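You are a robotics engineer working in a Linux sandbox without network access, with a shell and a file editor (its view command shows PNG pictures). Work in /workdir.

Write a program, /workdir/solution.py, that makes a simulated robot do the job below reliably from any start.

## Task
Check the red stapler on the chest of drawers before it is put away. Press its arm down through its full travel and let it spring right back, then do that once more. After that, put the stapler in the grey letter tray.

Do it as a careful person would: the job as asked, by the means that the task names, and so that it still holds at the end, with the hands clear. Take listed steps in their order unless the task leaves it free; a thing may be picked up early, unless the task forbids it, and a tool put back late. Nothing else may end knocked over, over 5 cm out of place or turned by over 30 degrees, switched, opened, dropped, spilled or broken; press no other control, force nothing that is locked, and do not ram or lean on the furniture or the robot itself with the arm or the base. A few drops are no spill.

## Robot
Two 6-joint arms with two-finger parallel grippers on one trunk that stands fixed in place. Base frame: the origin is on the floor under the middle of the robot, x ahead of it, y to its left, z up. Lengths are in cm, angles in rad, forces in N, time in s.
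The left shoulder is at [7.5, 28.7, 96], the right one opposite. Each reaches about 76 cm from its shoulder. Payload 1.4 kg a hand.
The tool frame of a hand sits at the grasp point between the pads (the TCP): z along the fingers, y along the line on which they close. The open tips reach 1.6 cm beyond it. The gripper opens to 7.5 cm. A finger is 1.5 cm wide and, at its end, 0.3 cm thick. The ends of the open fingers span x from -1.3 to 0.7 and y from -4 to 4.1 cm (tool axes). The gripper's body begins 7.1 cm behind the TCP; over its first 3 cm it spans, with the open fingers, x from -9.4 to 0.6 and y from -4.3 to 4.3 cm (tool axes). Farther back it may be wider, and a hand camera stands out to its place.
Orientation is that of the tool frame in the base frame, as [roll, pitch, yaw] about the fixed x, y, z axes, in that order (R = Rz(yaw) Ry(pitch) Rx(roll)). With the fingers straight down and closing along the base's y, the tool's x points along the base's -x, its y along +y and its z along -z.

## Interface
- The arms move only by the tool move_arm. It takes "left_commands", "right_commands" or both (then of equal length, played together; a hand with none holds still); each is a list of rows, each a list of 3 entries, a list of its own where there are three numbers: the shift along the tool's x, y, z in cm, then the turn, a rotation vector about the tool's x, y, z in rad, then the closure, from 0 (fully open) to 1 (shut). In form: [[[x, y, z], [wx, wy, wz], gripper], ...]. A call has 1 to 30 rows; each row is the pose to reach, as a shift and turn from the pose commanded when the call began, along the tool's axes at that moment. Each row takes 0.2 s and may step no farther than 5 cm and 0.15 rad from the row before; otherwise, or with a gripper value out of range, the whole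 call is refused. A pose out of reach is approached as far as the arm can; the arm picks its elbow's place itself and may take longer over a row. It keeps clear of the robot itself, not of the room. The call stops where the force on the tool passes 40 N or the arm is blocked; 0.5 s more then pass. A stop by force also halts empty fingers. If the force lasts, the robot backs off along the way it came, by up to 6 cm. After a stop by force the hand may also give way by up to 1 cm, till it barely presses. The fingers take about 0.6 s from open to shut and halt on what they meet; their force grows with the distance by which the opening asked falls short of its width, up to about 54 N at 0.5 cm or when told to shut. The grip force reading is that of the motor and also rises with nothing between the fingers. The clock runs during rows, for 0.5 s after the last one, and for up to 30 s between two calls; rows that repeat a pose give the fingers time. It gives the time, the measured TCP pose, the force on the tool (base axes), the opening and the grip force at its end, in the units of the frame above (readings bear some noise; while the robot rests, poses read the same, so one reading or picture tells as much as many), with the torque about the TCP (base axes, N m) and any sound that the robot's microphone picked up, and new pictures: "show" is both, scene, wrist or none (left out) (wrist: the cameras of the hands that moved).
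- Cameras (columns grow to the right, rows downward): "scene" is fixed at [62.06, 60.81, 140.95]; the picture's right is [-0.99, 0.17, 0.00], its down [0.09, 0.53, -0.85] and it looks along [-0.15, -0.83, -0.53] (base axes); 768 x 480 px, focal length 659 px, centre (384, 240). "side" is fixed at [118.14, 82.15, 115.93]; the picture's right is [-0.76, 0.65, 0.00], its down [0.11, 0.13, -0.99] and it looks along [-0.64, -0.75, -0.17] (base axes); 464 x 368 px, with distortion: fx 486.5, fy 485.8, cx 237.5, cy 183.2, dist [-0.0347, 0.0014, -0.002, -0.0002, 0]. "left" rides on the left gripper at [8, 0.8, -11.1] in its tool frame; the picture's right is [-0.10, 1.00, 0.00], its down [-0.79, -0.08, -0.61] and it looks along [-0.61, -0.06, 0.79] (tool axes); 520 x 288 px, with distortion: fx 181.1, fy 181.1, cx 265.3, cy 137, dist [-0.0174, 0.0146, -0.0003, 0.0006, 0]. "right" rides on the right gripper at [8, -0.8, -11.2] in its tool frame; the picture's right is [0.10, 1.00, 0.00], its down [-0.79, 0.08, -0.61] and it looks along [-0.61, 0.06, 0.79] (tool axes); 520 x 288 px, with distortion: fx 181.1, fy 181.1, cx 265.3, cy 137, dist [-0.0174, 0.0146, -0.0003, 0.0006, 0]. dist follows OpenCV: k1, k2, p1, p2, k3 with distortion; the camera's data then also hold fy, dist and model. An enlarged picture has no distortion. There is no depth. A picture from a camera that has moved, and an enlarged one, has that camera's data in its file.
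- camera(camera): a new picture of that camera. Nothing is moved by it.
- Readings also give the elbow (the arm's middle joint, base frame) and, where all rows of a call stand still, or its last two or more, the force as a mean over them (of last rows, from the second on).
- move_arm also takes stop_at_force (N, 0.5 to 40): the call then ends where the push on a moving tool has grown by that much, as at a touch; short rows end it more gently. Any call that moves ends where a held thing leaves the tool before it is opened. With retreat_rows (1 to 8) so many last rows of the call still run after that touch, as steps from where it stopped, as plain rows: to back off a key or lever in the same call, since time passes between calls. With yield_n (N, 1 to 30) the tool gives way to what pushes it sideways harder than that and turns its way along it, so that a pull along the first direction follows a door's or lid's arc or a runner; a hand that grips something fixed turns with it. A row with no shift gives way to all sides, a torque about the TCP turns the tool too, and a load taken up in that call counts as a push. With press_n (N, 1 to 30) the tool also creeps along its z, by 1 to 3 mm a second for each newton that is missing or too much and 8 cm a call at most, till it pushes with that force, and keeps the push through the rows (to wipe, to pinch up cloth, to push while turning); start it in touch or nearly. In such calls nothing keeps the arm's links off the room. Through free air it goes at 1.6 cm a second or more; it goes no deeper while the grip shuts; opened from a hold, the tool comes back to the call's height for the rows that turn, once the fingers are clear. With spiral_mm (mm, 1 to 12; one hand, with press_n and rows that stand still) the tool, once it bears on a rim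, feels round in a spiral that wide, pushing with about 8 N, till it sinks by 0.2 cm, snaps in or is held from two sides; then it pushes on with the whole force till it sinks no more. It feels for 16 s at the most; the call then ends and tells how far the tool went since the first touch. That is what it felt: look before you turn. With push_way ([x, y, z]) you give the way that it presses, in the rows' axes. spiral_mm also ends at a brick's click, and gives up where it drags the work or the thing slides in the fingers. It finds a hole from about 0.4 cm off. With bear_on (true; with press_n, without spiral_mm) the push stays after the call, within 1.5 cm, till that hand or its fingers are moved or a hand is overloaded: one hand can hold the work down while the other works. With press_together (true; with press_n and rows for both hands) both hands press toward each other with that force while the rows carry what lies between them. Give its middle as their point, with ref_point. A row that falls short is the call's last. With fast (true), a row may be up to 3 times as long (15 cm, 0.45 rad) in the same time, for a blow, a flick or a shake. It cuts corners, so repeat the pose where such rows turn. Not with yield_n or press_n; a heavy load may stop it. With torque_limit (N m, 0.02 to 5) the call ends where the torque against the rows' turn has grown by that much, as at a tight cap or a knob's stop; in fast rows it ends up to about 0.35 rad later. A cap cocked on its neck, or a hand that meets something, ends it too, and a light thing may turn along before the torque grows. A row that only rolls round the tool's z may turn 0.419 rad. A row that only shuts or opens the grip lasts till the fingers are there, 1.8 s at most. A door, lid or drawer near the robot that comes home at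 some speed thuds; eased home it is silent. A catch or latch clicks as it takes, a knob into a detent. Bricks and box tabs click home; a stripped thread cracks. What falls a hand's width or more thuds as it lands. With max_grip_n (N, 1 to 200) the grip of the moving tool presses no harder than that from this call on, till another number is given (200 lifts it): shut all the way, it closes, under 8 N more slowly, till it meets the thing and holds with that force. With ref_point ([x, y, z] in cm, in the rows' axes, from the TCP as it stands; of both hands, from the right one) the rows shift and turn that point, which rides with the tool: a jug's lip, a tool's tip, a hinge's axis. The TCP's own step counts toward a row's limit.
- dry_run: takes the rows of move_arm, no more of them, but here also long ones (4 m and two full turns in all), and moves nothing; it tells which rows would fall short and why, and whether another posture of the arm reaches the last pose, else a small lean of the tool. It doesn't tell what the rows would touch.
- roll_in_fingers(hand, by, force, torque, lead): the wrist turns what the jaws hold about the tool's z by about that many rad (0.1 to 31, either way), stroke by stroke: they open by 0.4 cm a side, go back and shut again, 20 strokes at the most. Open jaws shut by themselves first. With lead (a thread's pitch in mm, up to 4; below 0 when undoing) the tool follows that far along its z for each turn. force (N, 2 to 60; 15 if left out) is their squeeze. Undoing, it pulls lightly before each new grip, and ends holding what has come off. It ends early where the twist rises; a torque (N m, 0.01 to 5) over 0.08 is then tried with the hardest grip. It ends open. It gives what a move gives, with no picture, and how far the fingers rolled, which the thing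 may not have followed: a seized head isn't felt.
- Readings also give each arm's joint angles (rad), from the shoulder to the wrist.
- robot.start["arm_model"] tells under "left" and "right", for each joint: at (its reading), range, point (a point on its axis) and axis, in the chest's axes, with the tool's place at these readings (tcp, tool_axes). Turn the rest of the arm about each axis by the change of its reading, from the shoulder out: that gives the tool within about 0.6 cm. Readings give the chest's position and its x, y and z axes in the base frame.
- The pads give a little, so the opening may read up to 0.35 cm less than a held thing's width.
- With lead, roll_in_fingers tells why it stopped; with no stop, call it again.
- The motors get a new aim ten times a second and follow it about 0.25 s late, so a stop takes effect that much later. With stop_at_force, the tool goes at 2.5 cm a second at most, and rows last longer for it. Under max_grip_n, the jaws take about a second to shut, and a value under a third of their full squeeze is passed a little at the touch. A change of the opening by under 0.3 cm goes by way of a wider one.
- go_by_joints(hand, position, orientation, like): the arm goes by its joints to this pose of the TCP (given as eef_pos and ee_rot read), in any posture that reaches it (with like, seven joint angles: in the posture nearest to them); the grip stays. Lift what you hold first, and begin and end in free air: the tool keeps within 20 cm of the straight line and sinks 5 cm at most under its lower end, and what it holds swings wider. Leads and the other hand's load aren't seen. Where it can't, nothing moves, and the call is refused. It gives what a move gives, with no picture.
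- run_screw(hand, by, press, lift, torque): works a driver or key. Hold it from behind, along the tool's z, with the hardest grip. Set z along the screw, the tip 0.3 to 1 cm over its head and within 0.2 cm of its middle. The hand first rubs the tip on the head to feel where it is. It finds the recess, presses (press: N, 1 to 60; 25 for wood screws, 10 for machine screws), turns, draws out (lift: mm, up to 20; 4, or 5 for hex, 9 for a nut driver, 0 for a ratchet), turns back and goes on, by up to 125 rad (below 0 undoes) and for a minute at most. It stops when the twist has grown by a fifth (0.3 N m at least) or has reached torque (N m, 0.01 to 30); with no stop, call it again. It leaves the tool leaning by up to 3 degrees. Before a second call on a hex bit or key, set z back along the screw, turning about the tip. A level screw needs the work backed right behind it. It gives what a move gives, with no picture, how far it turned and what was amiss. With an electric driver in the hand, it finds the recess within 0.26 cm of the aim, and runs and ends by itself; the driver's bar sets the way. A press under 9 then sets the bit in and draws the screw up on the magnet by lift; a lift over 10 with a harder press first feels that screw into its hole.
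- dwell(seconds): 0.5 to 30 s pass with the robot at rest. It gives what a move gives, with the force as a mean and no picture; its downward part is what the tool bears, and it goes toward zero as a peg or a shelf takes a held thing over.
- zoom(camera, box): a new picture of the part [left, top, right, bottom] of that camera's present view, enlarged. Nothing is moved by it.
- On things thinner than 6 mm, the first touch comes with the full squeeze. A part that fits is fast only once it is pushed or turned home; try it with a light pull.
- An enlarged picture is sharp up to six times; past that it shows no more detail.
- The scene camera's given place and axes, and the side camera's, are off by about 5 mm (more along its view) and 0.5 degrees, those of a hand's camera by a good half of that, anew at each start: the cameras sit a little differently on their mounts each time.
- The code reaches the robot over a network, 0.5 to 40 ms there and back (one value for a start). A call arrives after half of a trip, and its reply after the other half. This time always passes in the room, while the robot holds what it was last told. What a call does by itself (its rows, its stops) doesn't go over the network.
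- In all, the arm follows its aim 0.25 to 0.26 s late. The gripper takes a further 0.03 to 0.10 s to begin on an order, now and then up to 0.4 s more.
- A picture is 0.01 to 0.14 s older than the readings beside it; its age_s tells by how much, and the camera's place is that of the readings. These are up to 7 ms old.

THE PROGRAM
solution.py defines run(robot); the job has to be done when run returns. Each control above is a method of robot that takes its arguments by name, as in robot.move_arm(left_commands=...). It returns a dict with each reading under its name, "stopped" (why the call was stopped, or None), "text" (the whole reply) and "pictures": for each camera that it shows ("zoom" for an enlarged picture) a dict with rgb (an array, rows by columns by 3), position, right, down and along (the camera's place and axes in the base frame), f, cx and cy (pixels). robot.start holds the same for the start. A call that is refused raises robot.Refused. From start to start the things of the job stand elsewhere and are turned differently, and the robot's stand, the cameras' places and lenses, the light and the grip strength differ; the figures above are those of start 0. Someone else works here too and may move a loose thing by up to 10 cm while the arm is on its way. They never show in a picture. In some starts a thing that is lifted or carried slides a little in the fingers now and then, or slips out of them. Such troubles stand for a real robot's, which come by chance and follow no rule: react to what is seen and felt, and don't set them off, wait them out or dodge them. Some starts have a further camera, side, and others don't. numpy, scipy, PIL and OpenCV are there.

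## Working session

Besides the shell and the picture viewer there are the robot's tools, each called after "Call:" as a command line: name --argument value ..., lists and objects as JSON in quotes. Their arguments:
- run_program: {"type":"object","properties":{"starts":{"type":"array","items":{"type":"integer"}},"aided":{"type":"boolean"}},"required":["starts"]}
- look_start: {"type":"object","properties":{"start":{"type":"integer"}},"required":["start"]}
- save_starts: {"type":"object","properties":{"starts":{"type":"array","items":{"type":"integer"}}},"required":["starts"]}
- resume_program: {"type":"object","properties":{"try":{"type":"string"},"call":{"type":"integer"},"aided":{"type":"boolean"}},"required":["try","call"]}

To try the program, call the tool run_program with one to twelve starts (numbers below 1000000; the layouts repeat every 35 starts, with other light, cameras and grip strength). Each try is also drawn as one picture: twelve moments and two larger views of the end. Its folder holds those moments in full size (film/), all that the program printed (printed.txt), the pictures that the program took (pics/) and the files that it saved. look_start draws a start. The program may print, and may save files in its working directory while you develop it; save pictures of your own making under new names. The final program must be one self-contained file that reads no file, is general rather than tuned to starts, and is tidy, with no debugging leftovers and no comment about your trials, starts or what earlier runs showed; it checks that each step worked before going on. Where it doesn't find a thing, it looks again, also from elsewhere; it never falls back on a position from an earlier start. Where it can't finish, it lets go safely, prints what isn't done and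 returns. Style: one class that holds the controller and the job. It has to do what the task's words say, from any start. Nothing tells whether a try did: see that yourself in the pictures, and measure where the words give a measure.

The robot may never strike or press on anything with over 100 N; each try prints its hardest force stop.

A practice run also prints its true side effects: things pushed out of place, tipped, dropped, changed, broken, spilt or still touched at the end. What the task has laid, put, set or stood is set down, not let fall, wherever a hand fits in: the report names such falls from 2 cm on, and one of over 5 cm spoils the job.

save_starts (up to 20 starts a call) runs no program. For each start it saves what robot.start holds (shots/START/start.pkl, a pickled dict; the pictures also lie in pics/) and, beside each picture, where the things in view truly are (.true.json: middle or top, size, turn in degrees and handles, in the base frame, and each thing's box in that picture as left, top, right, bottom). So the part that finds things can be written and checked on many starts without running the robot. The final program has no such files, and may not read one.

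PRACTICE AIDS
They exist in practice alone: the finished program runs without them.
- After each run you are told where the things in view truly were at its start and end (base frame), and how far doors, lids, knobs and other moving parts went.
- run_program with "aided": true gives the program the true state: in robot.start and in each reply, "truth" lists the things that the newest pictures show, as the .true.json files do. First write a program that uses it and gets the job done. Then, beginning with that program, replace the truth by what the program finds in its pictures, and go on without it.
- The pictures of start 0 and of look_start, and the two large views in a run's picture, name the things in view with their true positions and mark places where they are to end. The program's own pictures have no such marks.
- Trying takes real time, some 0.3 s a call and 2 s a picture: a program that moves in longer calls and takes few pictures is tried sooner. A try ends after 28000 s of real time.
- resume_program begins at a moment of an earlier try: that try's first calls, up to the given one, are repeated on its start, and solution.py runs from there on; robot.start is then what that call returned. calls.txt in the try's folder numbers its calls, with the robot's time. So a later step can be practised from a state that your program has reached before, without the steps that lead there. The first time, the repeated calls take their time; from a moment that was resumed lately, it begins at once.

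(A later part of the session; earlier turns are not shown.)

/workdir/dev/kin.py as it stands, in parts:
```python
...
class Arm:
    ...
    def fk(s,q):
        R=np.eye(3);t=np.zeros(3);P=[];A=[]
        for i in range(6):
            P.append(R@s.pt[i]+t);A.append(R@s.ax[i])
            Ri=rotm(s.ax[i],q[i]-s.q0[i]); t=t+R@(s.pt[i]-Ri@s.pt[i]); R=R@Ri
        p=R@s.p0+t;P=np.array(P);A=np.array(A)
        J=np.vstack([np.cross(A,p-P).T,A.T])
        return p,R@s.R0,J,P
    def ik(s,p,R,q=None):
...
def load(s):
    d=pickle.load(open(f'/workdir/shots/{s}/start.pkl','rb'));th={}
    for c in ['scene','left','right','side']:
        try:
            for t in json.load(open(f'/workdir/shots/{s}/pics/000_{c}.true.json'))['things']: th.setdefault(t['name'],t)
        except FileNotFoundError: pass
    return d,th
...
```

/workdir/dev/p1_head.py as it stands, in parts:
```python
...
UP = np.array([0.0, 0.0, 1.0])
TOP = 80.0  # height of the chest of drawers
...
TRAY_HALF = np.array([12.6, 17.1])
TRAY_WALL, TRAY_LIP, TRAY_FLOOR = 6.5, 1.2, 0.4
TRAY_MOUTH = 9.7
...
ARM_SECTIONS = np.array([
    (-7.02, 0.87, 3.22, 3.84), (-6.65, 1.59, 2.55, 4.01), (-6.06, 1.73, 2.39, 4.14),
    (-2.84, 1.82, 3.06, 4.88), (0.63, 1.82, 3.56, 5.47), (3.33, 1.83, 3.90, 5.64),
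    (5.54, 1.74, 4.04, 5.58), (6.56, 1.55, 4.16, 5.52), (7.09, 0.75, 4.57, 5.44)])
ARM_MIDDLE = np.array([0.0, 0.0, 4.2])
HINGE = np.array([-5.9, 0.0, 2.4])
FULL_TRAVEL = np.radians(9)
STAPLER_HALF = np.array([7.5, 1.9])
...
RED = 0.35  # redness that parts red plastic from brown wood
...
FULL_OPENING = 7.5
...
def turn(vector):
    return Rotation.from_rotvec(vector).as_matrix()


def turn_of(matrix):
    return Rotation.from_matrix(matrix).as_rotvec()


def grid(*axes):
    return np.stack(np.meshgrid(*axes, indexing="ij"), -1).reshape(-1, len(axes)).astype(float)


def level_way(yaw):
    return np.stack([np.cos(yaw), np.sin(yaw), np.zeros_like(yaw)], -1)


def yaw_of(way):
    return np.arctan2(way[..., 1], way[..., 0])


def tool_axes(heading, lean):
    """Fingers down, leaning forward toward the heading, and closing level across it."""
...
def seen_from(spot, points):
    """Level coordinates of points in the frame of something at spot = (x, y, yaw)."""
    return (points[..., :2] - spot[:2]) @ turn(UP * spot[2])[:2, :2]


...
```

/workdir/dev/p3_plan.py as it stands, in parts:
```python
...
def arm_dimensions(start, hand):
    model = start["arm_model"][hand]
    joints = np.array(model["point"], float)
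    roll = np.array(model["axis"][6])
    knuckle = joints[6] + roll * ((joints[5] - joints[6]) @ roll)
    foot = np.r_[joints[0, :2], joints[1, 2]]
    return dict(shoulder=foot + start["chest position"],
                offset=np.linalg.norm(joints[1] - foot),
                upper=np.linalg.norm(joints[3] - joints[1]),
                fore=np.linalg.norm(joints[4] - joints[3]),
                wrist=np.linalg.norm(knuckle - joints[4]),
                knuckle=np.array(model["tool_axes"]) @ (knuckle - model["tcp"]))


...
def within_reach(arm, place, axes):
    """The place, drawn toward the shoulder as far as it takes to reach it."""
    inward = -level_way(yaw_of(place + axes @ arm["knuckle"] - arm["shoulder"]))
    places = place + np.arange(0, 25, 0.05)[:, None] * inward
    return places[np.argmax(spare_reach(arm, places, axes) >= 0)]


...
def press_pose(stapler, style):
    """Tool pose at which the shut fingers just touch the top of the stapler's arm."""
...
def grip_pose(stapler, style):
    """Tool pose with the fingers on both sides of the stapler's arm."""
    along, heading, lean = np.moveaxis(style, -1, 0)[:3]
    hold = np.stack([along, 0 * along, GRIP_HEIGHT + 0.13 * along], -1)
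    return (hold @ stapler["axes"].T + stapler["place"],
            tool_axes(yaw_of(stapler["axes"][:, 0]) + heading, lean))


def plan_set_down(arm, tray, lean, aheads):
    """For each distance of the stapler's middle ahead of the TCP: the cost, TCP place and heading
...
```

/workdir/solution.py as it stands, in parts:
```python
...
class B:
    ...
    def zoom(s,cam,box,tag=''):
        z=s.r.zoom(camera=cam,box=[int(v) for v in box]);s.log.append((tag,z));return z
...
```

```bash
cd /workdir/dev; cat > p2_see.py <<'E'


# ---------------------------------------------------------------- pictures

def make_view(picture):
    """A picture freed of distortion, with its camera and a map of how red each pixel is."""
    view = {key: np.asarray(picture[key], float) for key in ("position", "right", "down", "along")}
    f, cx, cy = (float(picture[key]) for key in ("f", "cx", "cy"))
    rgb = np.ascontiguousarray(picture["rgb"], np.float32)
    if picture.get("dist") is not None:
        lens = np.array([[f, 0, cx], [0, picture.get("fy", f), cy], [0, 0, 1]])
        ideal = np.array([[f, 0, cx], [0, f, cy], [0, 0, 1]])
        maps = cv2.initUndistortRectifyMap(lens, np.asarray(picture["dist"], float), None, ideal,
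                                           rgb.shape[1::-1], cv2.CV_32FC1)
        rgb = cv2.remap(rgb, *maps, cv2.INTER_LINEAR, borderMode=cv2.BORDER_REPLICATE)
    rgb = cv2.GaussianBlur(rgb, (0, 0), 0.8)
    redness = (rgb[..., 0] - rgb[..., 1:].max(-1)) / (rgb[..., 0] + 12)
    return dict(view, f=f, cx=cx, cy=cy, rgb=rgb, redness=redness)


def project(view, points):
    offset = points - view["position"]
    depth = np.maximum(offset @ view["along"], 0.5)
    return np.stack([view["cx"] + view["f"] * (offset @ view["right"]) / depth,
                     view["cy"] + view["f"] * (offset @ view["down"]) / depth], -1)


def on_level(view, pixels, height):
    """Where the rays through the pixels meet a level plane."""
    rays = view["along"] + (pixels - [view["cx"], view["cy"]]) / view["f"] @ [view["right"], view["down"]]
    return view["position"] + rays * (height - view["position"][2]) / np.minimum(rays[:, 2:], -1e-3)


def sample(image, pixels, outside, *layer):
    col, row = np.moveaxis(np.rint(pixels).astype(int), -1, 0)
    rows, cols = image.shape[:2]
    inside = (col >= 0) & (col < cols) & (row >= 0) & (row < rows)
    return np.where(inside, image[(row.clip(0, rows - 1), col.clip(0, cols - 1), *layer)], outside)


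# ---------------------------------------------------------------- seeing the tray

def tray_edges():
    """Points on the tray's rim, foot, lip and slots, and the direction of the edge at each."""
    side, end = TRAY_HALF
    lines = [((-TRAY_MOUTH, -end, TRAY_LIP), (TRAY_MOUTH, -end, TRAY_LIP), 8)]
    lines += [((-side, end, z), (side, end, z), 10) for z in (0.2, TRAY_WALL)]
    for s in (-1, 1):
        lines += [((s * side, -end, z), (s * side, end, z), 14) for z in (0.2, TRAY_WALL)]
        lines += [((s * side, y, 2), (s * side, y, 5), 1) for y in np.linspace(-13, 13, 8)]
        lines += [((s * TRAY_MOUTH, -end, TRAY_WALL), (s * side, -end, TRAY_WALL), 1),
                  ((s * TRAY_MOUTH, -end, TRAY_LIP), (s * TRAY_MOUTH, -end, TRAY_WALL), 2)]
    points, ways = [], []
    for first, last, count in lines:
        span = np.subtract(last, first)
        points += [first + span * (i + 0.5) / count for i in range(count)]
        ways += [span / np.linalg.norm(span)] * count
    return np.array(points), np.array(ways)


TRAY_POINTS, TRAY_WAYS = tray_edges()
TRAY_INSIDE = grid([-6, 0, 6], [-10, -3, 3, 10], [TRAY_FLOOR])


def stood_at(points, spots):
    """The points of a thing that stands on the chest, for each of the spots (x, y, yaw)."""
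    c, s = np.cos(spots[:, 2:]), np.sin(spots[:, 2:])
    x, y, z = points.T
    return np.stack([spots[:, :1] + c * x - s * y, spots[:, 1:2] + s * x + c * y, TOP + z + 0 * c], -1)


def edge_distances(view):
    """Each pixel's distance from the nearest edge, for twelve directions of edge."""
    level = cv2.GaussianBlur(np.log(view["rgb"] + 20), (0, 0), 0.6)
    gx, gy = (cv2.Sobel(level, cv2.CV_32F, *order) for order in ((1, 0), (0, 1)))
    strongest = np.hypot(gx, gy).argmax(-1)[..., None]
    gx, gy = (1000 * np.take_along_axis(g, strongest, -1)[..., 0] for g in (gx, gy))
    grain = max(float(np.median(np.hypot(gx, gy))), 8.0)
    edges = cv2.Canny(gx.astype(np.int16), gy.astype(np.int16), 2.2 * grain, 4 * grain, L2gradient=True) > 0
    way = np.arctan2(gx, -gy)
    layers = [~(edges & (np.abs(np.sin(way - k * np.pi / 12)) < 0.3)) for k in range(12)]
    return np.stack([cv2.distanceTransform(layer.astype(np.uint8), cv2.DIST_L2, 3) for layer in layers], -1)


def tray_match(view, distances, spots, slack):
    """From 0 to 1: how well a tray at each spot explains the picture's edges and grey."""
    pixels = project(view, stood_at(TRAY_POINTS, spots))
    ways = project(view, stood_at(TRAY_POINTS + TRAY_WAYS, spots)) - pixels
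    gaps = sample(distances, pixels, 99, np.rint(yaw_of(ways) * 12 / np.pi).astype(int) % 12)
    per_cm = view["f"] / np.linalg.norm(stood_at(np.zeros((1, 3)), spots) - view["position"], axis=-1)
    on_edges = np.exp(-0.5 * (gaps / (slack * per_cm + 0.5)) ** 2).mean(1)
    grey = (sample(view["redness"], project(view, stood_at(TRAY_INSIDE, spots)), 1) < 0.1).mean(1)
    return on_edges * (0.5 + 0.5 * grey)


def refine_tray(view, distances, spot, steps):
    around = grid(*[np.arange(-2, 3)] * 3) * [1, 1, 0.04]
    for step in steps:
        spots = spot + step * around
        matches = tray_match(view, distances, spots, max(0.7 * step, 0.25))
        spot = spots[matches.argmax()]
    return matches.max(), spot


def find_tray(view, known=None):
    """The match and spot of the tray. A known spot stands unless another fits clearly better."""
    distances = edge_distances(view)
    places = grid(np.arange(26, 86, 2), np.arange(-44, 45, 2), [0])
    if known is not None:
        places = places[np.linalg.norm(places[:, :2] - known[:2], axis=1) < 15]
    rough = []
    for yaw in np.arange(0, 2 * np.pi, np.pi / 24):
        spots = places + [0, 0, yaw]
        matches = tray_match(view, distances, spots, 1.0)
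        rough += [(matches[i], spots[i]) for i in np.argsort(-matches)[:2]]
    rough.sort(key=lambda found: -found[0])
    match, spot = max((refine_tray(view, distances, spot + [0, 0, flip], (1.0, 0.5, 0.25))
                       for _, spot in rough[:12] for flip in (0, np.pi)), key=lambda found: found[0])
    if known is not None:
        still = refine_tray(view, distances, known, (0.15,))[0]
        if still > match - 0.07:
            return still, known
    return match, spot


# ---------------------------------------------------------------- seeing the stapler

def arm_surface():
    x, half, low, high = ARM_SECTIONS.T[..., None]
    angle = np.linspace(0, 2 * np.pi, 20, endpoint=False)
    power = np.where(np.sin(angle) > 0, 0.4, 0.81)
    y, z = (np.sign(part) * np.abs(part) ** power for part in (np.cos(angle), np.sin(angle)))
    return np.stack([x + 0 * y, half * y, (high + low) / 2 + (high - low) / 2 * z], -1)


ARM_SURFACE = arm_surface()
BASE_POINTS = np.vstack([grid(np.linspace(-6.5, 6.5, 14), [-1.6, 0, 1.6], [0.6]),
                         grid([-6, -5], [-1, 1], [1.3, 2.0])])

# How far a fit may stray from its guess: x, y, z, turns about x, y, z, the arm's travel, apparent size.
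FROM_AFAR = (4.0, 4.0, 0.05, 0.01, 0.01, 0.5, 0.0, 0.012)
FROM_HAND = (1.5, 1.5, 0.7, 0.05, 0.05, 0.1, 0.0, 0.0)
ONLY_TRAVEL = (0.1, 0.1, 0.02, 0.004, 0.004, 0.01, 0.15, 0.0)


def middle_of(stapler):
    return stapler["place"] + stapler["axes"] @ ARM_MIDDLE


def stapler_at(middle, axes):
    return dict(place=middle - axes @ ARM_MIDDLE, axes=axes, travel=0.0, size=1.0)


def red_outlines(view):
    red = (view["redness"] > RED).astype(np.uint8)
    outlines = cv2.findContours(red, cv2.RETR_EXTERNAL, cv2.CHAIN_APPROX_NONE)[0]
    limit = np.array(red.shape[::-1]) - 2
    free = [o[((o > 1) & (o < limit)).all(-1)] for o in outlines if cv2.contourArea(o) > 60]
    return [outline.astype(float) for outline in free if len(outline) > 30]


def arm_pieces(view, stapler):
    """The red arm's silhouette, as three convex polygons."""
    surface = (ARM_SURFACE - HINGE) @ turn([0, stapler["travel"], 0]).T + HINGE
    surface = ARM_MIDDLE + (surface - ARM_MIDDLE) * stapler["size"]
    pixels = project(view, surface @ stapler["axes"].T + stapler["place"])
    pieces = [pixels[first:last].reshape(-1, 2) for first, last in ((0, 4), (3, 6), (5, 9))]
    return [piece[cv2.convexHull(piece.astype(np.float32), returnPoints=False)[:, 0]] for piece in pieces]


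def outside_pieces(pieces, pixels):
    gaps = []
    for corners in pieces:
        sides = np.roll(corners, -1, 0) - corners
        normals = sides[:, ::-1] * [1, -1] / (np.linalg.norm(sides, axis=1, keepdims=True) + 1e-9)
        gaps.append((pixels @ normals.T - (corners * normals).sum(1)).max(1))
    return np.min(gaps, 0) + 0.5


def fit_stapler(view, outline, guess, doubt):
    """Move a guessed stapler until its red arm fits the outline, and rate the result."""
    pixels = outline[np.linspace(0, len(outline) - 1, 100).astype(int)]
    noise = 0.4 + 0.04 * view["f"] / np.linalg.norm(middle_of(guess) - view["position"])

    def changed(change):
        change = change * doubt
        return dict(stapler_at(middle_of(guess) + change[:3], turn(change[3:6]) @ guess["axes"]),
                    travel=guess["travel"] + change[6], size=guess["size"] + change[7])

    def misfit(change, width):
        gaps = outside_pieces(arm_pieces(view, changed(change)), pixels) / (noise * width)
        return np.r_[0.5 * np.sign(gaps) * np.sqrt(np.log1p(gaps ** 2)), change]

    change = np.zeros(8)
    for width in (12, 3, 1):
        solved = least_squares(misfit, change, args=(width,), max_nfev=15, ftol=1e-3)
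        change = solved.x
    stapler = changed(change)
    pieces = arm_pieces(view, stapler)
    shape = np.zeros(view["redness"].shape, np.uint8)
    for piece in pieces:
        cv2.fillConvexPoly(shape, np.rint(piece.clip(-9999, 9999)).astype(np.int32), 1)
    red = (view["redness"] > RED) & (shape > 0)
    base = project(view, BASE_POINTS @ stapler["axes"].T + stapler["place"])
    base = base[sample(shape, base, 1) == 0]
    shade = view["rgb"][..., 0]
    dark = np.mean(sample(shade, base, 255) < 0.3 * np.median(shade[red])) if red.any() and len(base) else 0.0
    return dict(stapler, cost=solved.cost, dark_base=dark, filled=red.sum() / max(shape.sum(), 1),
                in_view=shape.sum() / (1 + sum(cv2.contourArea(piece.astype(np.float32)) for piece in pieces)),
                on_edge=np.mean(np.abs(outside_pieces(pieces, pixels)) < 2 * noise))


def badness(fit):
    return fit["cost"] + 30 * (1 - fit["dark_base"]) + 30 * (1 - fit["filled"])


def find_stapler(view, rolls):
    """The red patch on the chest that best fits the stapler, rolled by one of these angles, or None."""
    fits = []
    for outline in red_outlines(view):
        for roll in rolls:
            flat = on_level(view, outline, TOP + (STAPLER_HALF[1] if roll else ARM_MIDDLE[2]))
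            middle = flat.mean(0)
            if not (28 < middle[0] < 100 and abs(middle[1]) < 50):
                continue
            yaw = yaw_of(np.linalg.svd(flat - middle, full_matrices=False)[2][0])
            for flip in (0, np.pi):
                guess = stapler_at(middle, turn(UP * (yaw + flip)) @ turn([roll, 0, 0]))
                fits.append(fit_stapler(view, outline, guess, FROM_AFAR))
    fits = [fit for fit in fits if fit["filled"] > 0.72 and fit["in_view"] > 0.45 and fit["on_edge"] > 0.5]
    return min(fits, key=badness, default=None)
E
cat > p4_job.py <<'E'


# ---------------------------------------------------------------- the job

class StaplerJob:
    """Drives the left hand through the job, checking each step by sight and by feel."""

    TRAVEL_HEIGHT = TOP + 15.5

    def __init__(self, robot):
        self.robot = robot
        self.reading = robot.start
        self.cameras = [name for name in ("scene", "side") if name in robot.start["pictures"]]
        self.arms = {hand: arm_dimensions(robot.start, hand) for hand in ("left", "right")}
        self.aim = {hand: self.measured(hand) for hand in self.arms}
        self.opening = dict.fromkeys(self.arms, FULL_OPENING)
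        self.arm = self.arms["left"]
        self.home = self.aim["left"]
        self.stapler = self.tray = None
        self.sightings = {}
        self.presses = 0
        self.holding = self.put_away = False

    # ------------------------------------------------------------ moving

    def measured(self, hand="left"):
        return (np.array(self.reading[f"{hand}_eef_pos"], float),
                Rotation.from_euler("xyz", self.reading[f"{hand}_ee_rot"]).as_matrix())

    def lag(self):
        """How far the left hand stands above its aim."""
        return self.measured()[0][2] - self.aim["left"][0][2]

    def play(self, poses, hand="left"):
        """Run through the poses; False if the robot stopped short."""
        closure = float(np.clip(1 - self.opening[hand] / FULL_OPENING, 0, 1))
        origin, frame = self.aim[hand]
        rows = [[(frame.T @ (place - origin)).tolist(), turn_of(frame.T @ axes).tolist(), closure]
                for place, axes in poses]
        self.reading = self.robot.move_arm(**{f"{hand}_commands": rows})
        arrived = not self.reading["stopped"] and "out of reach" not in self.reading["text"]
        self.aim[hand] = poses[-1] if arrived else self.measured(hand)
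        return arrived

    def move(self, place, axes=None, pace=1.6, hand="left"):
        """Ease along a straight line, kept within reach, at about pace cm a row."""
        origin, frame = self.aim[hand]
        swing = np.zeros(3) if axes is None else turn_of(axes @ frame.T)
        rows = int(max(np.linalg.norm(place - origin) / pace, np.linalg.norm(swing) / 0.06)) + 3
        legs = -(-rows // 30)
        time = np.linspace(0, 1, -(-rows // legs) + 1)[1:]
        for leg in range(legs):
            poses = []
            for share in (leg + time ** 2 * (3 - 2 * time)) / legs:
                turned = turn(share * swing) @ frame
                poses.append((within_reach(self.arms[hand], origin + share * (place - origin), turned), turned))
            if not self.play(poses, hand):
                return False
        return True

    def rise(self, by, pace=1.2):
        return self.move(self.aim["left"][0] + by * UP, pace=pace)

    def travel(self, place, axes):
        """Go to a pose by way of a height at which the hand clears everything on the chest."""
        climb = self.TRAVEL_HEIGHT - self.aim["left"][0][2]
        if climb > 1:
            self.rise(climb)
        over = np.r_[place[:2], max(place[2], self.TRAVEL_HEIGHT)]
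        return self.move(over, axes, pace=2.0) and (over[2] == place[2] or self.move(place, pace=1.0))

    def line_up(self, place, axes):
        """Go to a pose and take out the level error that the soft joints leave."""
        self.move(place, axes, pace=1.0)
        for _ in range(3):
            error = (place - self.measured()[0]) * [1, 1, 0]
            if abs(error @ self.stapler["axes"][:, 1]) < 0.2 and np.linalg.norm(error) < 0.6:
                break
            self.move(self.aim["left"][0] + error, pace=1.0)

    def set_opening(self, opening):
        self.opening["left"] = opening
        return self.play([self.aim["left"]] * 4)

    def park_right_hand(self):
        """Draw the idle hand back toward its shoulder if it hangs where the left arm must pass."""
        place, axes = self.aim["right"]
        shoulder = self.arms["right"]["shoulder"]
        if place[1] > shoulder[1] + 7:
            self.move(np.r_[shoulder[:2] + [14, 7], place[2] + 2], axes, hand="right")

    # ------------------------------------------------------------ looking

    def view(self, camera):
        return make_view(self.robot.camera(camera=camera)["pictures"][camera])

    def close_up(self, camera, point):
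        """An enlarged picture from a fixed camera, just wide enough for the stapler at this point."""
        picture = self.robot.start["pictures"][camera]
        half = 10.5 * picture["f"] / np.linalg.norm(point - picture["position"])
        size = np.array(picture["rgb"].shape[1::-1])
        centre = project(picture, point).clip(half, size - half)
        box = np.r_[centre - half, centre + half].round().astype(int).tolist()
        return make_view(self.robot.zoom(camera=camera, box=box)["pictures"]["zoom"])

    def sight(self, camera):
        view = self.view(camera)
        match, tray = find_tray(view)
        rolls = (0, np.pi / 2, -np.pi / 2)
        stapler = find_stapler(view, rolls)
        if stapler and camera in self.cameras:
            stapler = find_stapler(self.close_up(camera, middle_of(stapler)), rolls) or stapler
        return dict(tray=tray if match > 0.55 else None, stapler=stapler)

    def survey(self):
        """Find the stapler and the tray, with the hand out of the way; if need be, from elsewhere."""
        ahead = [(self.arm["shoulder"] + 38 * level_way(yaw) + 6 * UP, tool_axes(yaw, 0.4)) for yaw in (0.1, -0.6)]
        for vantage in [self.home] + ahead:
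            if np.linalg.norm(vantage[0] - self.aim["left"][0]) > 1:
                self.travel(*vantage)
            self.sightings = {camera: self.sight(camera) for camera in self.cameras}
            whole = [seen for seen in self.sightings.values() if seen["stapler"] and seen["tray"] is not None]
            if whole:
                best = whole[0]
                gaps = [seen["tray"][:2] - best["tray"][:2] for seen in whole]
                self.stapler, self.tray = best["stapler"], best["tray"]
                self.shift_scene(np.mean([gap for gap in gaps if np.linalg.norm(gap) < 4], 0))
                self.registered = False
                return
        raise RuntimeError("the stapler and the tray could not both be found")

    def shift_scene(self, shift):
        shift = np.r_[shift[:2], 0]
        self.stapler = dict(self.stapler, place=self.stapler["place"] + shift)
        self.tray = self.tray + shift

    def fit_from_hand(self, guess):
        view = self.view("left")
        fits = [fit_stapler(view, outline, guess, FROM_HAND) for outline in red_outlines(view)]
        fits = [fit for fit in fits if fit["filled"] > 0.7 and fit["on_edge"] > 0.55]
        return min(fits, key=lambda fit: fit["cost"], default=None)

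    def look_closely(self):
        """Update the stapler's place from the hand's camera; False if it is not where it was."""
        was = middle_of(self.stapler)
        fit = self.fit_from_hand(stapler_at(was, self.stapler["axes"]))
        if not fit or np.linalg.norm((middle_of(fit) - was)[:2]) > 3.2:
            return False
        if fit["axes"][:, 0] @ self.stapler["axes"][:, 0] < np.cos(0.25):
            return False
        middle = middle_of(fit)
        if not self.registered:
            self.shift_scene(middle - was)
            self.registered = True
        level = TOP + ARM_MIDDLE[2]
        middle[2] = level + np.clip(0.6 * (middle[2] - level), -0.8, 0.8)
        self.stapler = stapler_at(middle, turn(UP * yaw_of(fit["axes"][:, 0])))
        return True

    def watch_arm(self, references, doubt):
        """Fit the stapler anew in each fixed camera that still sees enough of it past the hand."""
        fits = {}
        for camera, reference in references.items():
            view = self.close_up(camera, middle_of(reference))
            pieces = arm_pieces(view, reference)
            near = [outline for outline in red_outlines(view) if outside_pieces(pieces, outline).min() < 5]
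            if near:
                fit = fit_stapler(view, np.vstack(near), reference, doubt)
                if fit["filled"] > 0.6 and fit["on_edge"] > 0.55:
                    fits[camera] = fit
        return fits

    def approach(self, plan, pose_of, hover):
        """Bring the hand over the stapler, starting over whenever it has been moved meanwhile."""
        for _ in range(5):
            style, cost = plan(self.arm, self.stapler, self.tray)
            place, axes = pose_of(self.stapler, style)
            back = -3.0 * level_way(yaw_of(axes[:, 2]))
            self.travel(np.r_[place[:2], TOP + 11.0] + back, axes)
            if self.look_closely():
                style, cost = plan(self.arm, self.stapler, self.tray)
                self.opening["left"] = style[3] if plan is plan_grip else 0.0
                place, axes = pose_of(self.stapler, style)
                self.move(place + hover * UP, axes, pace=0.8)
                if self.look_closely():
                    return style
            self.survey()
        raise RuntimeError("the hand could not be lined up with the stapler")

    # ------------------------------------------------------------ pressing

    def press_twice(self):
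        style = self.approach(plan_press, press_pose, 2.0)
        while self.presses < 2:
            if not self.stroke(style):
                raise RuntimeError("the stapler's arm did not go through its travel")
            self.presses += 1
            if not self.look_closely() and self.presses < 2:
                self.survey()
                style = self.approach(plan_press, press_pose, 2.0)

    def stroke(self, style):
        touch, axes = press_pose(self.stapler, style)
        self.line_up(touch + 1.5 * UP, axes)
        seen = {camera: seen["stapler"] for camera, seen in self.sightings.items() if seen["stapler"]}
        at_rest = self.watch_arm(seen, FROM_AFAR)
        top = self.aim["left"][0] + 1.5 * UP
        bottom = touch[2] - (style[0] - HINGE[0]) * FULL_TRAVEL
        self.move(np.r_[top[:2], bottom - 2.5], pace=0.7)
        firm = False
        for _ in range(7):
            before = self.measured()[0][2]
            self.rise(-1.0)
            firm = before - self.measured()[0][2] < 0.3 and self.reading["left_wrist_force"][2] > 13
            if firm or self.measured()[0][2] < bottom - 2.8:
                break
        height = self.measured()[0][2] - bottom
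        pressed = self.watch_arm(at_rest, ONLY_TRAVEL)
        self.move(top, pace=2.0)
        released = self.watch_arm(at_rest, ONLY_TRAVEL)
        print("stroke", firm, round(height, 2), {c: round(np.degrees(f["travel"]), 1) for c, f in pressed.items()},
              {c: round(np.degrees(f["travel"]), 1) for c, f in released.items()})
        return firm

    # ------------------------------------------------------------ putting away

    def in_hand(self):
        return 2.4 < self.reading["left_grip_width"] < 4.6

    def held_pose(self, expected):
        """The stapler's pose in the tool frame as the hand's camera sees it."""
        place, axes = self.measured()
        fit = self.fit_from_hand(stapler_at(place + axes @ middle_of(expected), axes @ expected["axes"]))
        return stapler_at(axes.T @ (middle_of(fit) - place), axes.T @ fit["axes"]) if fit else expected

    def carry_to_tray(self):
        style = self.approach(plan_grip, grip_pose, 4.0)
        place, axes = grip_pose(self.stapler, style)
        self.line_up(place + 3.5 * UP, axes)
        self.rise(-3.5 - 0.7, pace=0.8)
        free_lag = self.lag()
        self.set_opening(0.0)
        if not self.in_hand():
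            return False
        self.holding = True
        place, axes = self.measured()
        gripped = self.held_pose(stapler_at(axes.T @ (middle_of(self.stapler) - place), axes.T @ self.stapler["axes"]))
        ahead = -style[0] * np.sign(np.cos(style[1]))
        if not (self.rise(self.TRAVEL_HEIGHT + 1 - self.aim["left"][0][2]) and self.in_hand()):
            return False
        held = self.held_pose(gripped)
        print("held", middle_of(gripped), middle_of(held) - middle_of(gripped), np.degrees(turn_of(held["axes"] @ gripped["axes"].T)))
        cost, place, heading = plan_set_down(self.arm, self.tray, style[2], [ahead])[0]
        axes = tool_axes(heading, style[2])
        if not (self.move(np.r_[place[:2], self.TRAVEL_HEIGHT + 1], axes) and self.in_hand()):
            return False
        for camera, seen in self.sightings.items():
            if seen["tray"] is not None:
                match, spot = find_tray(self.view(camera), seen["tray"])
                print("tray", camera, round(match, 2), spot - seen["tray"])
        if not (self.move(place + 3.0 * UP, pace=1.0) and self.in_hand()):
            return False
        held = self.held_pose(held)
        print("held", middle_of(held) - middle_of(gripped), np.degrees(turn_of(held["axes"] @ gripped["axes"].T)))
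        loaded_lag = self.lag()
        for _ in range(10):
            self.rise(-0.7)
            if self.lag() > np.clip(free_lag - 0.3, loaded_lag + 0.7, loaded_lag + 1.5):
                break
        return True

    def release(self):
        self.set_opening(6.2)
        self.holding = False

    def run(self):
        try:
            self.survey()
            self.park_right_hand()
            self.press_twice()
            carried = self.carry_to_tray()
            self.release()
            self.survey()
            print("carried", carried, seen_from(self.tray, self.stapler["place"]), self.stapler["axes"][2])
        except (RuntimeError, self.robot.Refused) as problem:
            print(f"Stopped: {problem}")


def run(robot):
    StaplerJob(robot).run()
E
cat > wrap.py <<'E'


# ======== practice logging wrapper
import pickle as _pk, traceback as _tb, inspect as _insp
np.set_printoptions(precision=2, suppress=True, linewidth=200)
_run = run
_lines = []
def _note(*a): _lines.append(' '.join(str(x) for x in a))
_print = print
def print(*a): _note('##', *a)
class _Spy:
    def __init__(s, r): s._r = r; s.start = r.start; s.Refused = r.Refused; s.log = [('start', {}, r.start)]
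    def __getattr__(s, name):
        def call(**kw):
            rep = getattr(s._r, name)(**kw)
            fr = _insp.currentframe().f_back; who = []; job = None
            while fr:
                if isinstance(fr.f_locals.get('self'), StaplerJob): who.append(fr.f_code.co_name); job = fr.f_locals['self']
                fr = fr.f_back
            who = [w for w in who if w not in ('play', 'move', 'run', 'view')][:3]
            s.log.append((name, dict(kw, who=who), rep)); n = len(s.log) - 1
            tr = ''
            if rep.get('truth'):
                T = rep['truth']; T = {t['name']: t for t in (T['things'] if isinstance(T, dict) else T)}
                if 'stapler' in T: tr = f"TRUE {T['stapler']['centre']} y{T['stapler']['yaw']} t{T['stapler']['tilt']} z{T['stapler']['foot_top_z'][0]} a{T.get('stapler arm', {}).get('now')}"
            if 'left_eef_pos' in rep:
                poses = _insp.currentframe().f_back.f_locals.get('poses'); p = np.array(rep['left_eef_pos'])
                e = p - poses[-1][0] if poses and 'left_commands' in kw else ''
                extra = [l for l in rep['text'].split('\n') if not l.startswith(('left_', 'right_', 'chest', 'time', 'left joints allow', 'right joints allow'))]
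                _note(n, rep['time'], '<'.join(who), p, 'e', e, 'F', rep['left_wrist_force'], 'w', rep['left_grip_width'], tr, *(['!!', rep['stopped'], extra] if extra or rep['stopped'] else []))
            else: _note(n, name, kw.get('camera'), '<'.join(who), tr)
            return rep
        return call
_fh = StaplerJob.fit_from_hand
def _fit(self, guess, *a):
    f = _fh(self, guess, *a)
    _note('   hand', f and f"{middle_of(f)} d{middle_of(f) - middle_of(guess)} {np.degrees(turn_of(guess['axes'].T @ f['axes'])).round(1)} c{f['cost']:.0f} e{f['on_edge']:.2f} f{f['filled']:.2f} v{f['in_view']:.2f}")
    return f
StaplerJob.fit_from_hand = _fit
_fs = find_stapler
def find_stapler(*a):
    f = _fs(*a)
    _note('   far', f and f"{f['place']} {Rotation.from_matrix(f['axes']).as_euler('xyz', degrees=True).round()} b{badness(f):.0f} c{f['cost']:.0f} e{f['on_edge']:.2f} f{f['filled']:.2f} v{f['in_view']:.2f}")
    return f
def run(robot):
    spy = _Spy(robot)
    try: _run(spy)
    except Exception: print('CRASH', _tb.format_exc())
    finally:
        _pk.dump(spy.log, open('log.pkl', 'wb')); open('trace.txt', 'w').write('\n'.join(_lines) + '\n')
        _print([l for l in _lines if l.startswith('##')][-1][:300])
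E
cat > build.sh <<'E'
#!/bin/bash
cd /workdir/dev; cat p1_head.py p2_see.py p3_plan.py p4_job.py > sol.py
if [ "$1" = final ]; then cp sol.py ../solution.py; else cat sol.py wrap.py $1 > ../solution.py; fi
python3 -m py_compile ../solution.py && wc -l sol.py
E
chmod +x build.sh; ./build.sh; df -h /workdir | tail -1
```

```text
741 sol.py
/dev/vda        252G  1.6G   80G   2% /
```

Call:
run_program --starts '[0,14,22]' --aided true

```text
start 0: the program ran to its end; ended at 29 s after 26 calls; force stops 0; side effects: none; picture: runs/006_start0/film.png
truly, at the start (base frame, cm): stapler arm middle [65.8, 1.5, 84.1], turned to -0.0 degrees (shut 0.0, open 9.0); stapler middle [65.9, 1.4, 81.6], turned 150.0 degrees; tray top [45.5, -8.5, 80.4], turned -132.0 degrees; letter tray middle [45.5, -8.5, 83.2], turned -132.0 degrees
truly, at the end (base frame, cm): stapler arm middle [65.0, 1.8, 84.1], turned to -0.0 degrees (shut 0.0, open 9.0); stapler middle [65.2, 1.7, 81.6], turned 150.0 degrees; tray top [45.5, -8.5, 80.4], turned -132.0 degrees; cream paper creaser middle [65.5, 11.3, 80.3], turned 138.0 degrees; dial middle [82.7, -2.1, 84.8], turned to 0.0 degrees (shut 0.0, open 355.0); kitchen timer middle [82.7, -2.1, 81.7], turned -135.0 degrees; top chest drawer middle [66.4, 9.9, 67.9], slid to 0.0 (shut 0.0, open 34.3); index card middle [69.9, 23.2, 80.1], turned -133.0 degrees; letter tray middle [45.5, -8.5, 83.2], turned -132.0 degrees; pen pot middle [91.9, 7.1, 84.9], turned 135.0 degrees; rubber stamp middle [80.5, 33.8, 83.9], turned -135.0 degrees; second chest drawer middle [66.4, 10.0, 51.5], slid to 0.0 (shut 0.0, open 34.3); ink pad middle [99.0, 22.6, 80.8], turned -135.0 degrees
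truly, parts that move: stapler arm turns from 0 (shut) to 9 (open) degrees: -0 at the start, -0 to 9 on the way, -0 at the end; dial turns from 0 (shut) to 355 (open) degrees: 0 at the start, 0 to 0 on the way, 0 at the end; top chest drawer slides from 0 (shut) to 343 (open) mm: 0 at the start, 0 to 0 on the way, 0 at the end; second chest drawer slides from 0 (shut) to 343 (open) mm: 0 at the start, 0 to 0 on the way, 0 at the end
## Stopped: the stapler's arm did not go through its travel

start 14: the program ran to its end; ended at 28 s after 26 calls; force stops 0; side effects: none; picture: runs/006_start14/film.png
truly, at the start (base frame, cm): stapler arm middle [58.7, 7.7, 84.1], turned to -0.0 degrees (shut 0.0, open 9.0); stapler middle [58.8, 7.6, 81.6], turned 127.0 degrees; tray top [55.5, -13.2, 80.4], turned 44.0 degrees; letter tray middle [55.5, -13.2, 83.2], turned 44.0 degrees; cream paper creaser middle [65.8, 11.6, 80.3], turned 138.0 degrees
truly, at the end (base frame, cm): stapler arm middle [56.5, 8.1, 84.1], turned to -0.0 degrees (shut 0.0, open 9.0); stapler middle [56.6, 8.0, 81.6], turned 123.0 degrees; tray top [55.5, -13.2, 80.4], turned 44.0 degrees; cream paper creaser middle [65.8, 11.6, 80.3], turned 138.0 degrees; letter tray middle [55.5, -13.2, 83.2], turned 44.0 degrees; index card middle [70.1, 23.5, 80.1], turned -133.0 degrees; top chest drawer middle [66.4, 9.9, 67.9], slid to 0.0 (shut 0.0, open 34.3); dial middle [82.7, -2.1, 84.8], turned to 0.0 degrees (shut 0.0, open 355.0); kitchen timer middle [82.7, -2.1, 81.7], turned -135.0 degrees; pen pot middle [91.9, 7.1, 84.9], turned 135.0 degrees; rubber stamp middle [80.8, 34.1, 83.9], turned -135.0 degrees; second chest drawer middle [66.4, 10.0, 51.5], slid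 to 0.0 (shut 0.0, open 34.3); ink pad middle [99.0, 22.6, 80.8], turned -135.0 degrees
truly, parts that move: stapler arm turns from 0 (shut) to 9 (open) degrees: -0 at the start, -0 to 9 on the way, -0 at the end; dial turns from 0 (shut) to 355 (open) degrees: 0 at the start, 0 to 0 on the way, 0 at the end; top chest drawer slides from 0 (shut) to 343 (open) mm: 0 at the start, 0 to 0 on the way, 0 at the end; second chest drawer slides from 0 (shut) to 343 (open) mm: 0 at the start, 0 to 0 on the way, 0 at the end
## Stopped: the stapler's arm did not go through its travel

start 22: the program ran to its end; ended at 31 s after 26 calls; force stops 0; side effects: none; picture: runs/006_start22/film.png
truly, at the start (base frame, cm): stapler arm middle [69.1, 1.8, 84.1], turned to -0.0 degrees (shut 0.0, open 9.0); stapler middle [69.2, 1.8, 81.6], turned 158.0 degrees; tray top [57.8, -15.4, 80.4], turned -135.0 degrees; letter tray middle [57.8, -15.4, 83.2], turned -135.0 degrees
truly, at the end (base frame, cm): stapler arm middle [69.0, 1.9, 84.1], turned to -0.0 degrees (shut 0.0, open 9.0); stapler middle [69.2, 1.8, 81.6], turned 158.0 degrees; tray top [57.8, -15.4, 80.4], turned -135.0 degrees; cream paper creaser middle [73.3, 12.3, 80.3], turned 138.0 degrees; dial middle [82.7, -2.1, 84.8], turned to 0.0 degrees (shut 0.0, open 355.0); kitchen timer middle [82.7, -2.1, 81.7], turned -135.0 degrees; letter tray middle [57.8, -15.4, 83.2], turned -135.0 degrees; top chest drawer middle [66.4, 9.9, 67.9], slid to 0.0 (shut 0.0, open 34.3); pen pot middle [91.9, 7.1, 84.9], turned 135.0 degrees; index card middle [77.6, 24.2, 80.1], turned -133.0 degrees; ink pad middle [99.0, 22.6, 80.8], turned -135.0 degrees; second chest drawer middle [66.4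, 10.0, 51.5], slid to 0.0 (shut 0.0, open 34.3); rubber stamp middle [88.2, 34.8, 83.9], turned -135.0 degrees
truly, parts that move: stapler arm turns from 0 (shut) to 9 (open) degrees: -0 at the start, -0 to 9 on the way, -0 at the end; dial turns from 0 (shut) to 355 (open) degrees: 0 at the start, 0 to 0 on the way, 0 at the end; top chest drawer slides from 0 (shut) to 343 (open) mm: 0 at the start, 0 to 0 on the way, 0 at the end; second chest drawer slides from 0 (shut) to 343 (open) mm: 0 at the start, 0 to 0 on the way, 0 at the end
## Stopped: the stapler's arm did not go through its travel
```

```bash
cd /workdir/runs; for s in 0 14 22; do echo == $s; grep -vE "zoom|camera " 006_start$s/trace.txt | grep -v far | sed 's/<press_twice//; s/TRUE//' | cut -c1-170 | tail -n +3; done
```

```text
== 0
   hand [66.04  0.27 86.35] d[ 0.79 -2.2   2.15] [ 0.7 -4.6 -2. ] c13 e0.89 f0.97 v0.65
9 14.9 approach [66.63  0.31 90.31] e [0.22 0.27 0.65] F [-12.3, 6.1, -0.4] w 0.0  [65.9, 1.4, 81.6] y150.0 t0 z80.0 a-0.0
   hand [65.71 -0.06 86.28] d[-0.34 -0.33  1.28] [ 0.9 -4.1 -0.3] c6 e1.00 f0.99 v0.57
11 16.1 line_up<stroke [66.44 -0.32 89.66] e [ 0.37 -0.03  0.5 ] F [11.1, -5.1, 1.0] w 0.0  [65.9, 1.4, 81.6] y150.0 t0 z80.0 a0.0
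14 18.7 stroke [67.79 -0.91 88.55] e [ 1.72 -0.62  4.56] F [1.9, 0.3, 5.2] w 0.0  [65.9, 1.4, 81.6] y150.0 t0 z80.0 a5.2
15 19.9 rise<stroke [67.98 -1.03 88.29] e [ 1.91 -0.74  5.3 ] F [1.1, 0.1, 5.4] w 0.0  [65.9, 1.4, 81.6] y150.0 t0 z80.0 a6.4
16 21.0 rise<stroke [68.29 -1.13 87.8 ] e [ 2.22 -0.84  5.81] F [-7.2, 3.3, 5.8] w 0.0  [65.9, 1.4, 81.6] y150.0 t0 z80.0 a8.5 !! None ['heard: thud']
17 22.1 rise<stroke [68.66 -1.27 87.58] e [ 2.59 -0.98  6.59] F [-5.2, 1.7, 5.8] w 0.0  [65.9, 1.4, 81.6] y150.0 t0 z80.0 a9.0
18 23.2 rise<stroke [68.99 -1.46 87.49] e [ 2.92 -1.17  7.5 ] F [2.2, -0.9, 6.1] w 0.0  [65.9, 1.4, 81.6] y150.0 t0 z80.0 a9.0
19 24.3 rise<stroke [69.36 -1.63 87.31] e [ 3.29 -1.34  8.32] F [-4.2, 1.6, 7.5] w 0.0  [65.9, 1.4, 81.6] y150.0 t0 z80.0 a9.0
20 25.4 rise<stroke [69.78 -1.76 87.15] e [ 3.71 -1.47  9.16] F [-1.3, 0.9, 8.4] w 0.0  [65.9, 1.4, 81.6] y150.0 t0 z80.0 a9.0
21 26.6 rise<stroke [69.98 -1.87 86.98] e [ 3.91 -1.58  9.99] F [-4.7, 1.7, 8.9] w 0.0  [65.9, 1.4, 81.6] y150.0 t0 z80.0 a9.0
24 29.0 stroke [66.21 -0.11 90.8 ] e [0.14 0.18 0.14] F [-5.8, 4.2, -0.7] w 0.0  [65.2, 1.7, 81.6] y150.0 t0 z80.0 a-0.0
## stroke False 0.49 {'side': np.float64(8.9)} {'scene': np.float64(-0.1), 'side': np.float64(-0.5)}
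## Stopped: the stapler's arm did not go through its travel
== 14
   hand [57.87  7.81 83.55] d[-0.63  0.32 -0.65] [0.1 1.8 4. ] c5 e0.97 f0.87 v0.32
9 13.9 approach [59.72  5.83 89.34] e [0.02 0.1  0.48] F [-11.6, 3.8, -2.0] w 0.0  [58.8, 7.6, 81.6] y127.0 t0 z80.0 a-0.0
   hand [57.93  7.43 83.57] d[ 0.06 -0.38 -0.24] [0.5 0.9 0.4] c3 e1.00 f0.97 v0.30
11 15.2 line_up<stroke [59.69  5.52 89.02] e [-0.08  0.16  0.65] F [-4.0, 1.7, 1.0] w 0.0  [58.8, 7.6, 81.6] y127.0 t0 z80.0 a-0.0
14 17.8 stroke [61.33  4.76 85.86] e [ 1.56 -0.6   2.96] F [-4.1, 1.8, 4.8] w 0.0  [58.8, 7.6, 81.6] y127.0 t0 z80.0 a5.2
15 19.0 rise<stroke [61.71  4.6  85.41] e [ 1.94 -0.76  3.51] F [-1.8, 1.4, 4.3] w 0.0  [58.8, 7.6, 81.6] y127.0 t0 z80.0 a7.0
16 20.1 rise<stroke [62.15  4.4  85.03] e [ 2.38 -0.96  4.13] F [-0.4, -0.7, 5.1] w 0.0  [58.8, 7.6, 81.6] y127.0 t0 z80.0 a8.4 !! None ['heard: thud']
17 21.2 rise<stroke [62.76  4.38 84.56] e [ 2.99 -0.98  4.66] F [2.1, -0.6, 6.0] w 0.0  [58.8, 7.6, 81.6] y127.0 t0 z80.0 a9.0
18 22.3 rise<stroke [62.96  4.33 84.15] e [ 3.19 -1.03  5.25] F [-3.0, 1.5, 6.8] w 0.0  [58.8, 7.6, 81.6] y127.0 t0 z80.0 a9.0
19 23.5 rise<stroke [63.39  4.36 83.47] e [ 3.62 -1.    5.57] F [0.3, 0.7, 6.7] w 0.0  [58.8, 7.6, 81.6] y127.0 t0 z80.0 a9.0
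20 24.6 rise<stroke [63.73  4.39 82.96] e [ 3.96 -0.97  6.06] F [-0.3, 1.1, 7.6] w 0.0  [58.8, 7.6, 81.6] y127.0 t0 z80.0 a9.0
21 25.7 rise<stroke [64.1   4.39 82.69] e [ 4.33 -0.97  6.79] F [0.1, 1.3, 9.3] w 0.0  [58.8, 7.6, 81.6] y127.0 t0 z80.0 a9.0
24 28.2 stroke [59.76  5.85 88.3 ] e [-0.01  0.49 -1.57] F [-4.5, 1.7, -4.0] w 0.0  [56.6, 8.0, 81.6] y123.0 t0 z80.0 a-0.0
## stroke False -2.71 {} {}
## Stopped: the stapler's arm did not go through its travel
== 22
   hand [69.19  1.56 84.28] d[-0.22 -0.2   0.08] [ 1.   1.5 -1.5] c5 e1.00 f0.97 v0.73
9 16.0 approach [69.61  1.56 89.5 ] e [0.02 0.05 0.67] F [-10.6, 5.1, -0.1] w 0.0  [69.2, 1.8, 81.6] y158.0 t0 z80.0 a-0.0
   hand [69.13  1.44 84.33] d[-0.07 -0.12  0.08] [-0.2  1.4  0.1] c7 e0.94 f0.97 v0.83
11 17.2 line_up<stroke [69.56  1.5  89.23] e [0.04 0.1  0.87] F [0.3, 0.6, 0.9] w 0.0  [69.2, 1.8, 81.6] y158.0 t0 z80.0 a-0.0
14 19.9 stroke [70.61  1.02 86.71] e [ 1.09 -0.38  3.51] F [-2.2, 1.7, 3.1] w 0.0  [69.2, 1.8, 81.6] y158.0 t0 z80.0 a2.5
15 21.1 rise<stroke [70.94  0.83 86.53] e [ 1.42 -0.57  4.33] F [-1.4, 0.5, 4.6] w 0.0  [69.2, 1.8, 81.6] y158.0 t0 z80.0 a3.1
16 22.2 rise<stroke [71.18  0.69 86.15] e [ 1.66 -0.71  4.95] F [-2.3, 1.4, 4.3] w 0.0  [69.2, 1.8, 81.6] y158.0 t0 z80.0 a5.1
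17 23.4 rise<stroke [71.38  0.62 85.67] e [ 1.86 -0.78  5.47] F [-4.8, 1.4, 4.8] w 0.0  [69.2, 1.8, 81.6] y158.0 t0 z80.0 a7.6
18 24.5 rise<stroke [71.66  0.58 85.36] e [ 2.14 -0.82  6.16] F [-0.1, -0.9, 4.9] w 0.0  [69.2, 1.8, 81.6] y158.0 t0 z80.0 a8.9 !! None ['heard: thud']
19 25.6 rise<stroke [71.97  0.31 85.19] e [ 2.45 -1.09  6.99] F [-6.6, 2.2, 5.9] w 0.0  [69.2, 1.8, 81.6] y158.0 t0 z80.0 a9.0
20 26.8 rise<stroke [72.29  0.16 85.05] e [ 2.77 -1.24  7.85] F [-6.1, 2.9, 6.2] w 0.0  [69.2, 1.8, 81.6] y158.0 t0 z80.0 a9.0
21 27.9 rise<stroke [72.66 -0.   84.88] e [ 3.14 -1.4   8.68] F [-6.8, 3.7, 7.6] w 0.0  [69.2, 1.8, 81.6] y158.0 t0 z80.0 a9.0
24 30.4 stroke [69.31  1.49 88.02] e [-0.21  0.09 -1.84] F [0.1, 0.4, -2.4] w 0.0  [69.2, 1.8, 81.6] y158.0 t0 z80.0 a-0.0
## stroke False -0.82 {'scene': np.float64(8.7), 'side': np.float64(8.7)} {'scene': np.float64(0.1), 'side': np.float64(-0.0)}
## Stopped: the stapler's arm did not go through its travel
```

```bash
cd /workdir/dev; python3 - <<'E'
from kin import *
np.set_printoptions(precision=3,suppress=True,linewidth=200)
for s in (0,14,22):
    L=pickle.load(open(f'../runs/006_start{s}/log.pkl','rb'));d=L[0][2];A=Arm(d,'left')
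    p=np.array(d['left_eef_pos']);R=Rot.from_euler('xyz',d['left_ee_rot']).as_matrix();X=[];Y=[]
    for n,(name,kw,r) in enumerate(L):
        if 'left_commands' in kw:
            sh,w,_=kw['left_commands'][-1];p=p+R@sh;R=R@Rot.from_rotvec(w).as_matrix()
            q=np.array(r['left_joint angles'])[A.idx];qc,ok=A.ik(p,R,q);pp,_,J,_=A.fk(q)
            tau=J.T@np.r_[np.array(r['left_wrist_force'])/100,r['left_wrist_torque']];X.append(q-qc);Y.append(tau)
            if s==14: print(n,q-qc,tau,pp-r['left_eef_pos'])
    X=np.array(X);Y=np.array(Y);print(s,np.array([np.polyfit(X[:,i],Y[:,i],1) for i in range(6)]).T)
E
```

```text
0 [[ 47.37   82.109 124.7    11.309 -11.129 -42.01 ]
 [ -0.025   0.382   1.054   0.249   0.064   0.079]]
6 [ 0.001 -0.01  -0.     0.005  0.005  0.005] [ 0.168 -1.097 -1.705 -1.272 -0.031 -0.007] [ 0.042 -0.007  0.039]
7 [ 0.001 -0.012 -0.005  0.006  0.003  0.003] [-0.353 -1.535 -2.11  -1.342  0.15  -0.079] [ 0.01   0.023 -0.021]
9 [-0.004 -0.015  0.012 -0.01  -0.009 -0.003] [ 0.832  1.83   3.391  2.73  -0.321  0.18 ] [ 0.048 -0.021  0.057]
11 [-0.002 -0.019  0.011  0.001 -0.006 -0.007] [ 0.12  -0.223  0.685  0.875 -0.116  0.054] [-0.024 -0.08   0.053]
14 [-0.001 -0.03  -0.022 -0.036 -0.006 -0.005] [ 0.041 -2.303 -0.586  0.388 -0.188  0.095] [ 0.015 -0.053  0.012]
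15 [-0.002 -0.036 -0.024 -0.049 -0.006 -0.005] [-0.324 -2.283 -1.022 -0.079 -0.007 -0.015] [0.061 0.005 0.059]
16 [-0.001 -0.041 -0.025 -0.063 -0.006 -0.003] [ 0.495 -3.013 -1.887 -0.643 -0.266  0.036] [-0.003 -0.017 -0.022]
17 [-0.004 -0.043 -0.03  -0.082 -0.003 -0.005] [-0.227 -3.814 -2.817 -1.214 -0.084  0.013] [ 0.008  0.02  -0.076]
18 [-0.002 -0.052 -0.034 -0.078  0.001 -0.005] [-0.152 -3.734 -1.75  -0.321 -0.074  0.021] [-0.03  -0.057 -0.02 ]
19 [-0.004 -0.052 -0.039 -0.087  0.004 -0.007] [-0.489 -3.961 -2.471 -0.849 -0.034  0.007] [-0.008 -0.068  0.005]
20 [-0.006 -0.06  -0.036 -0.096  0.009 -0.007] [-0.538 -4.385 -2.585 -0.811 -0.021 -0.036] [ 0.001 -0.011 -0.021]
21 [-0.008 -0.069 -0.04  -0.099  0.009 -0.008] [-0.741 -5.481 -3.33  -1.132 -0.017 -0.062] [ 0.028 -0.024  0.021]
24 [-0.004  0.019  0.016 -0.013  0.008 -0.008] [0.186 2.55  2.428 1.369 0.077 0.014] [ 0.006 -0.072  0.044]
14 [[63.607 91.06  82.636 12.931 14.051 -1.659]
 [ 0.096  0.842  0.309  0.421 -0.07   0.01 ]]
22 [[  0.461  69.668 100.007  11.454   5.253  12.129]
 [ -0.078   0.34    0.734   0.411   0.031  -0.013]]
```

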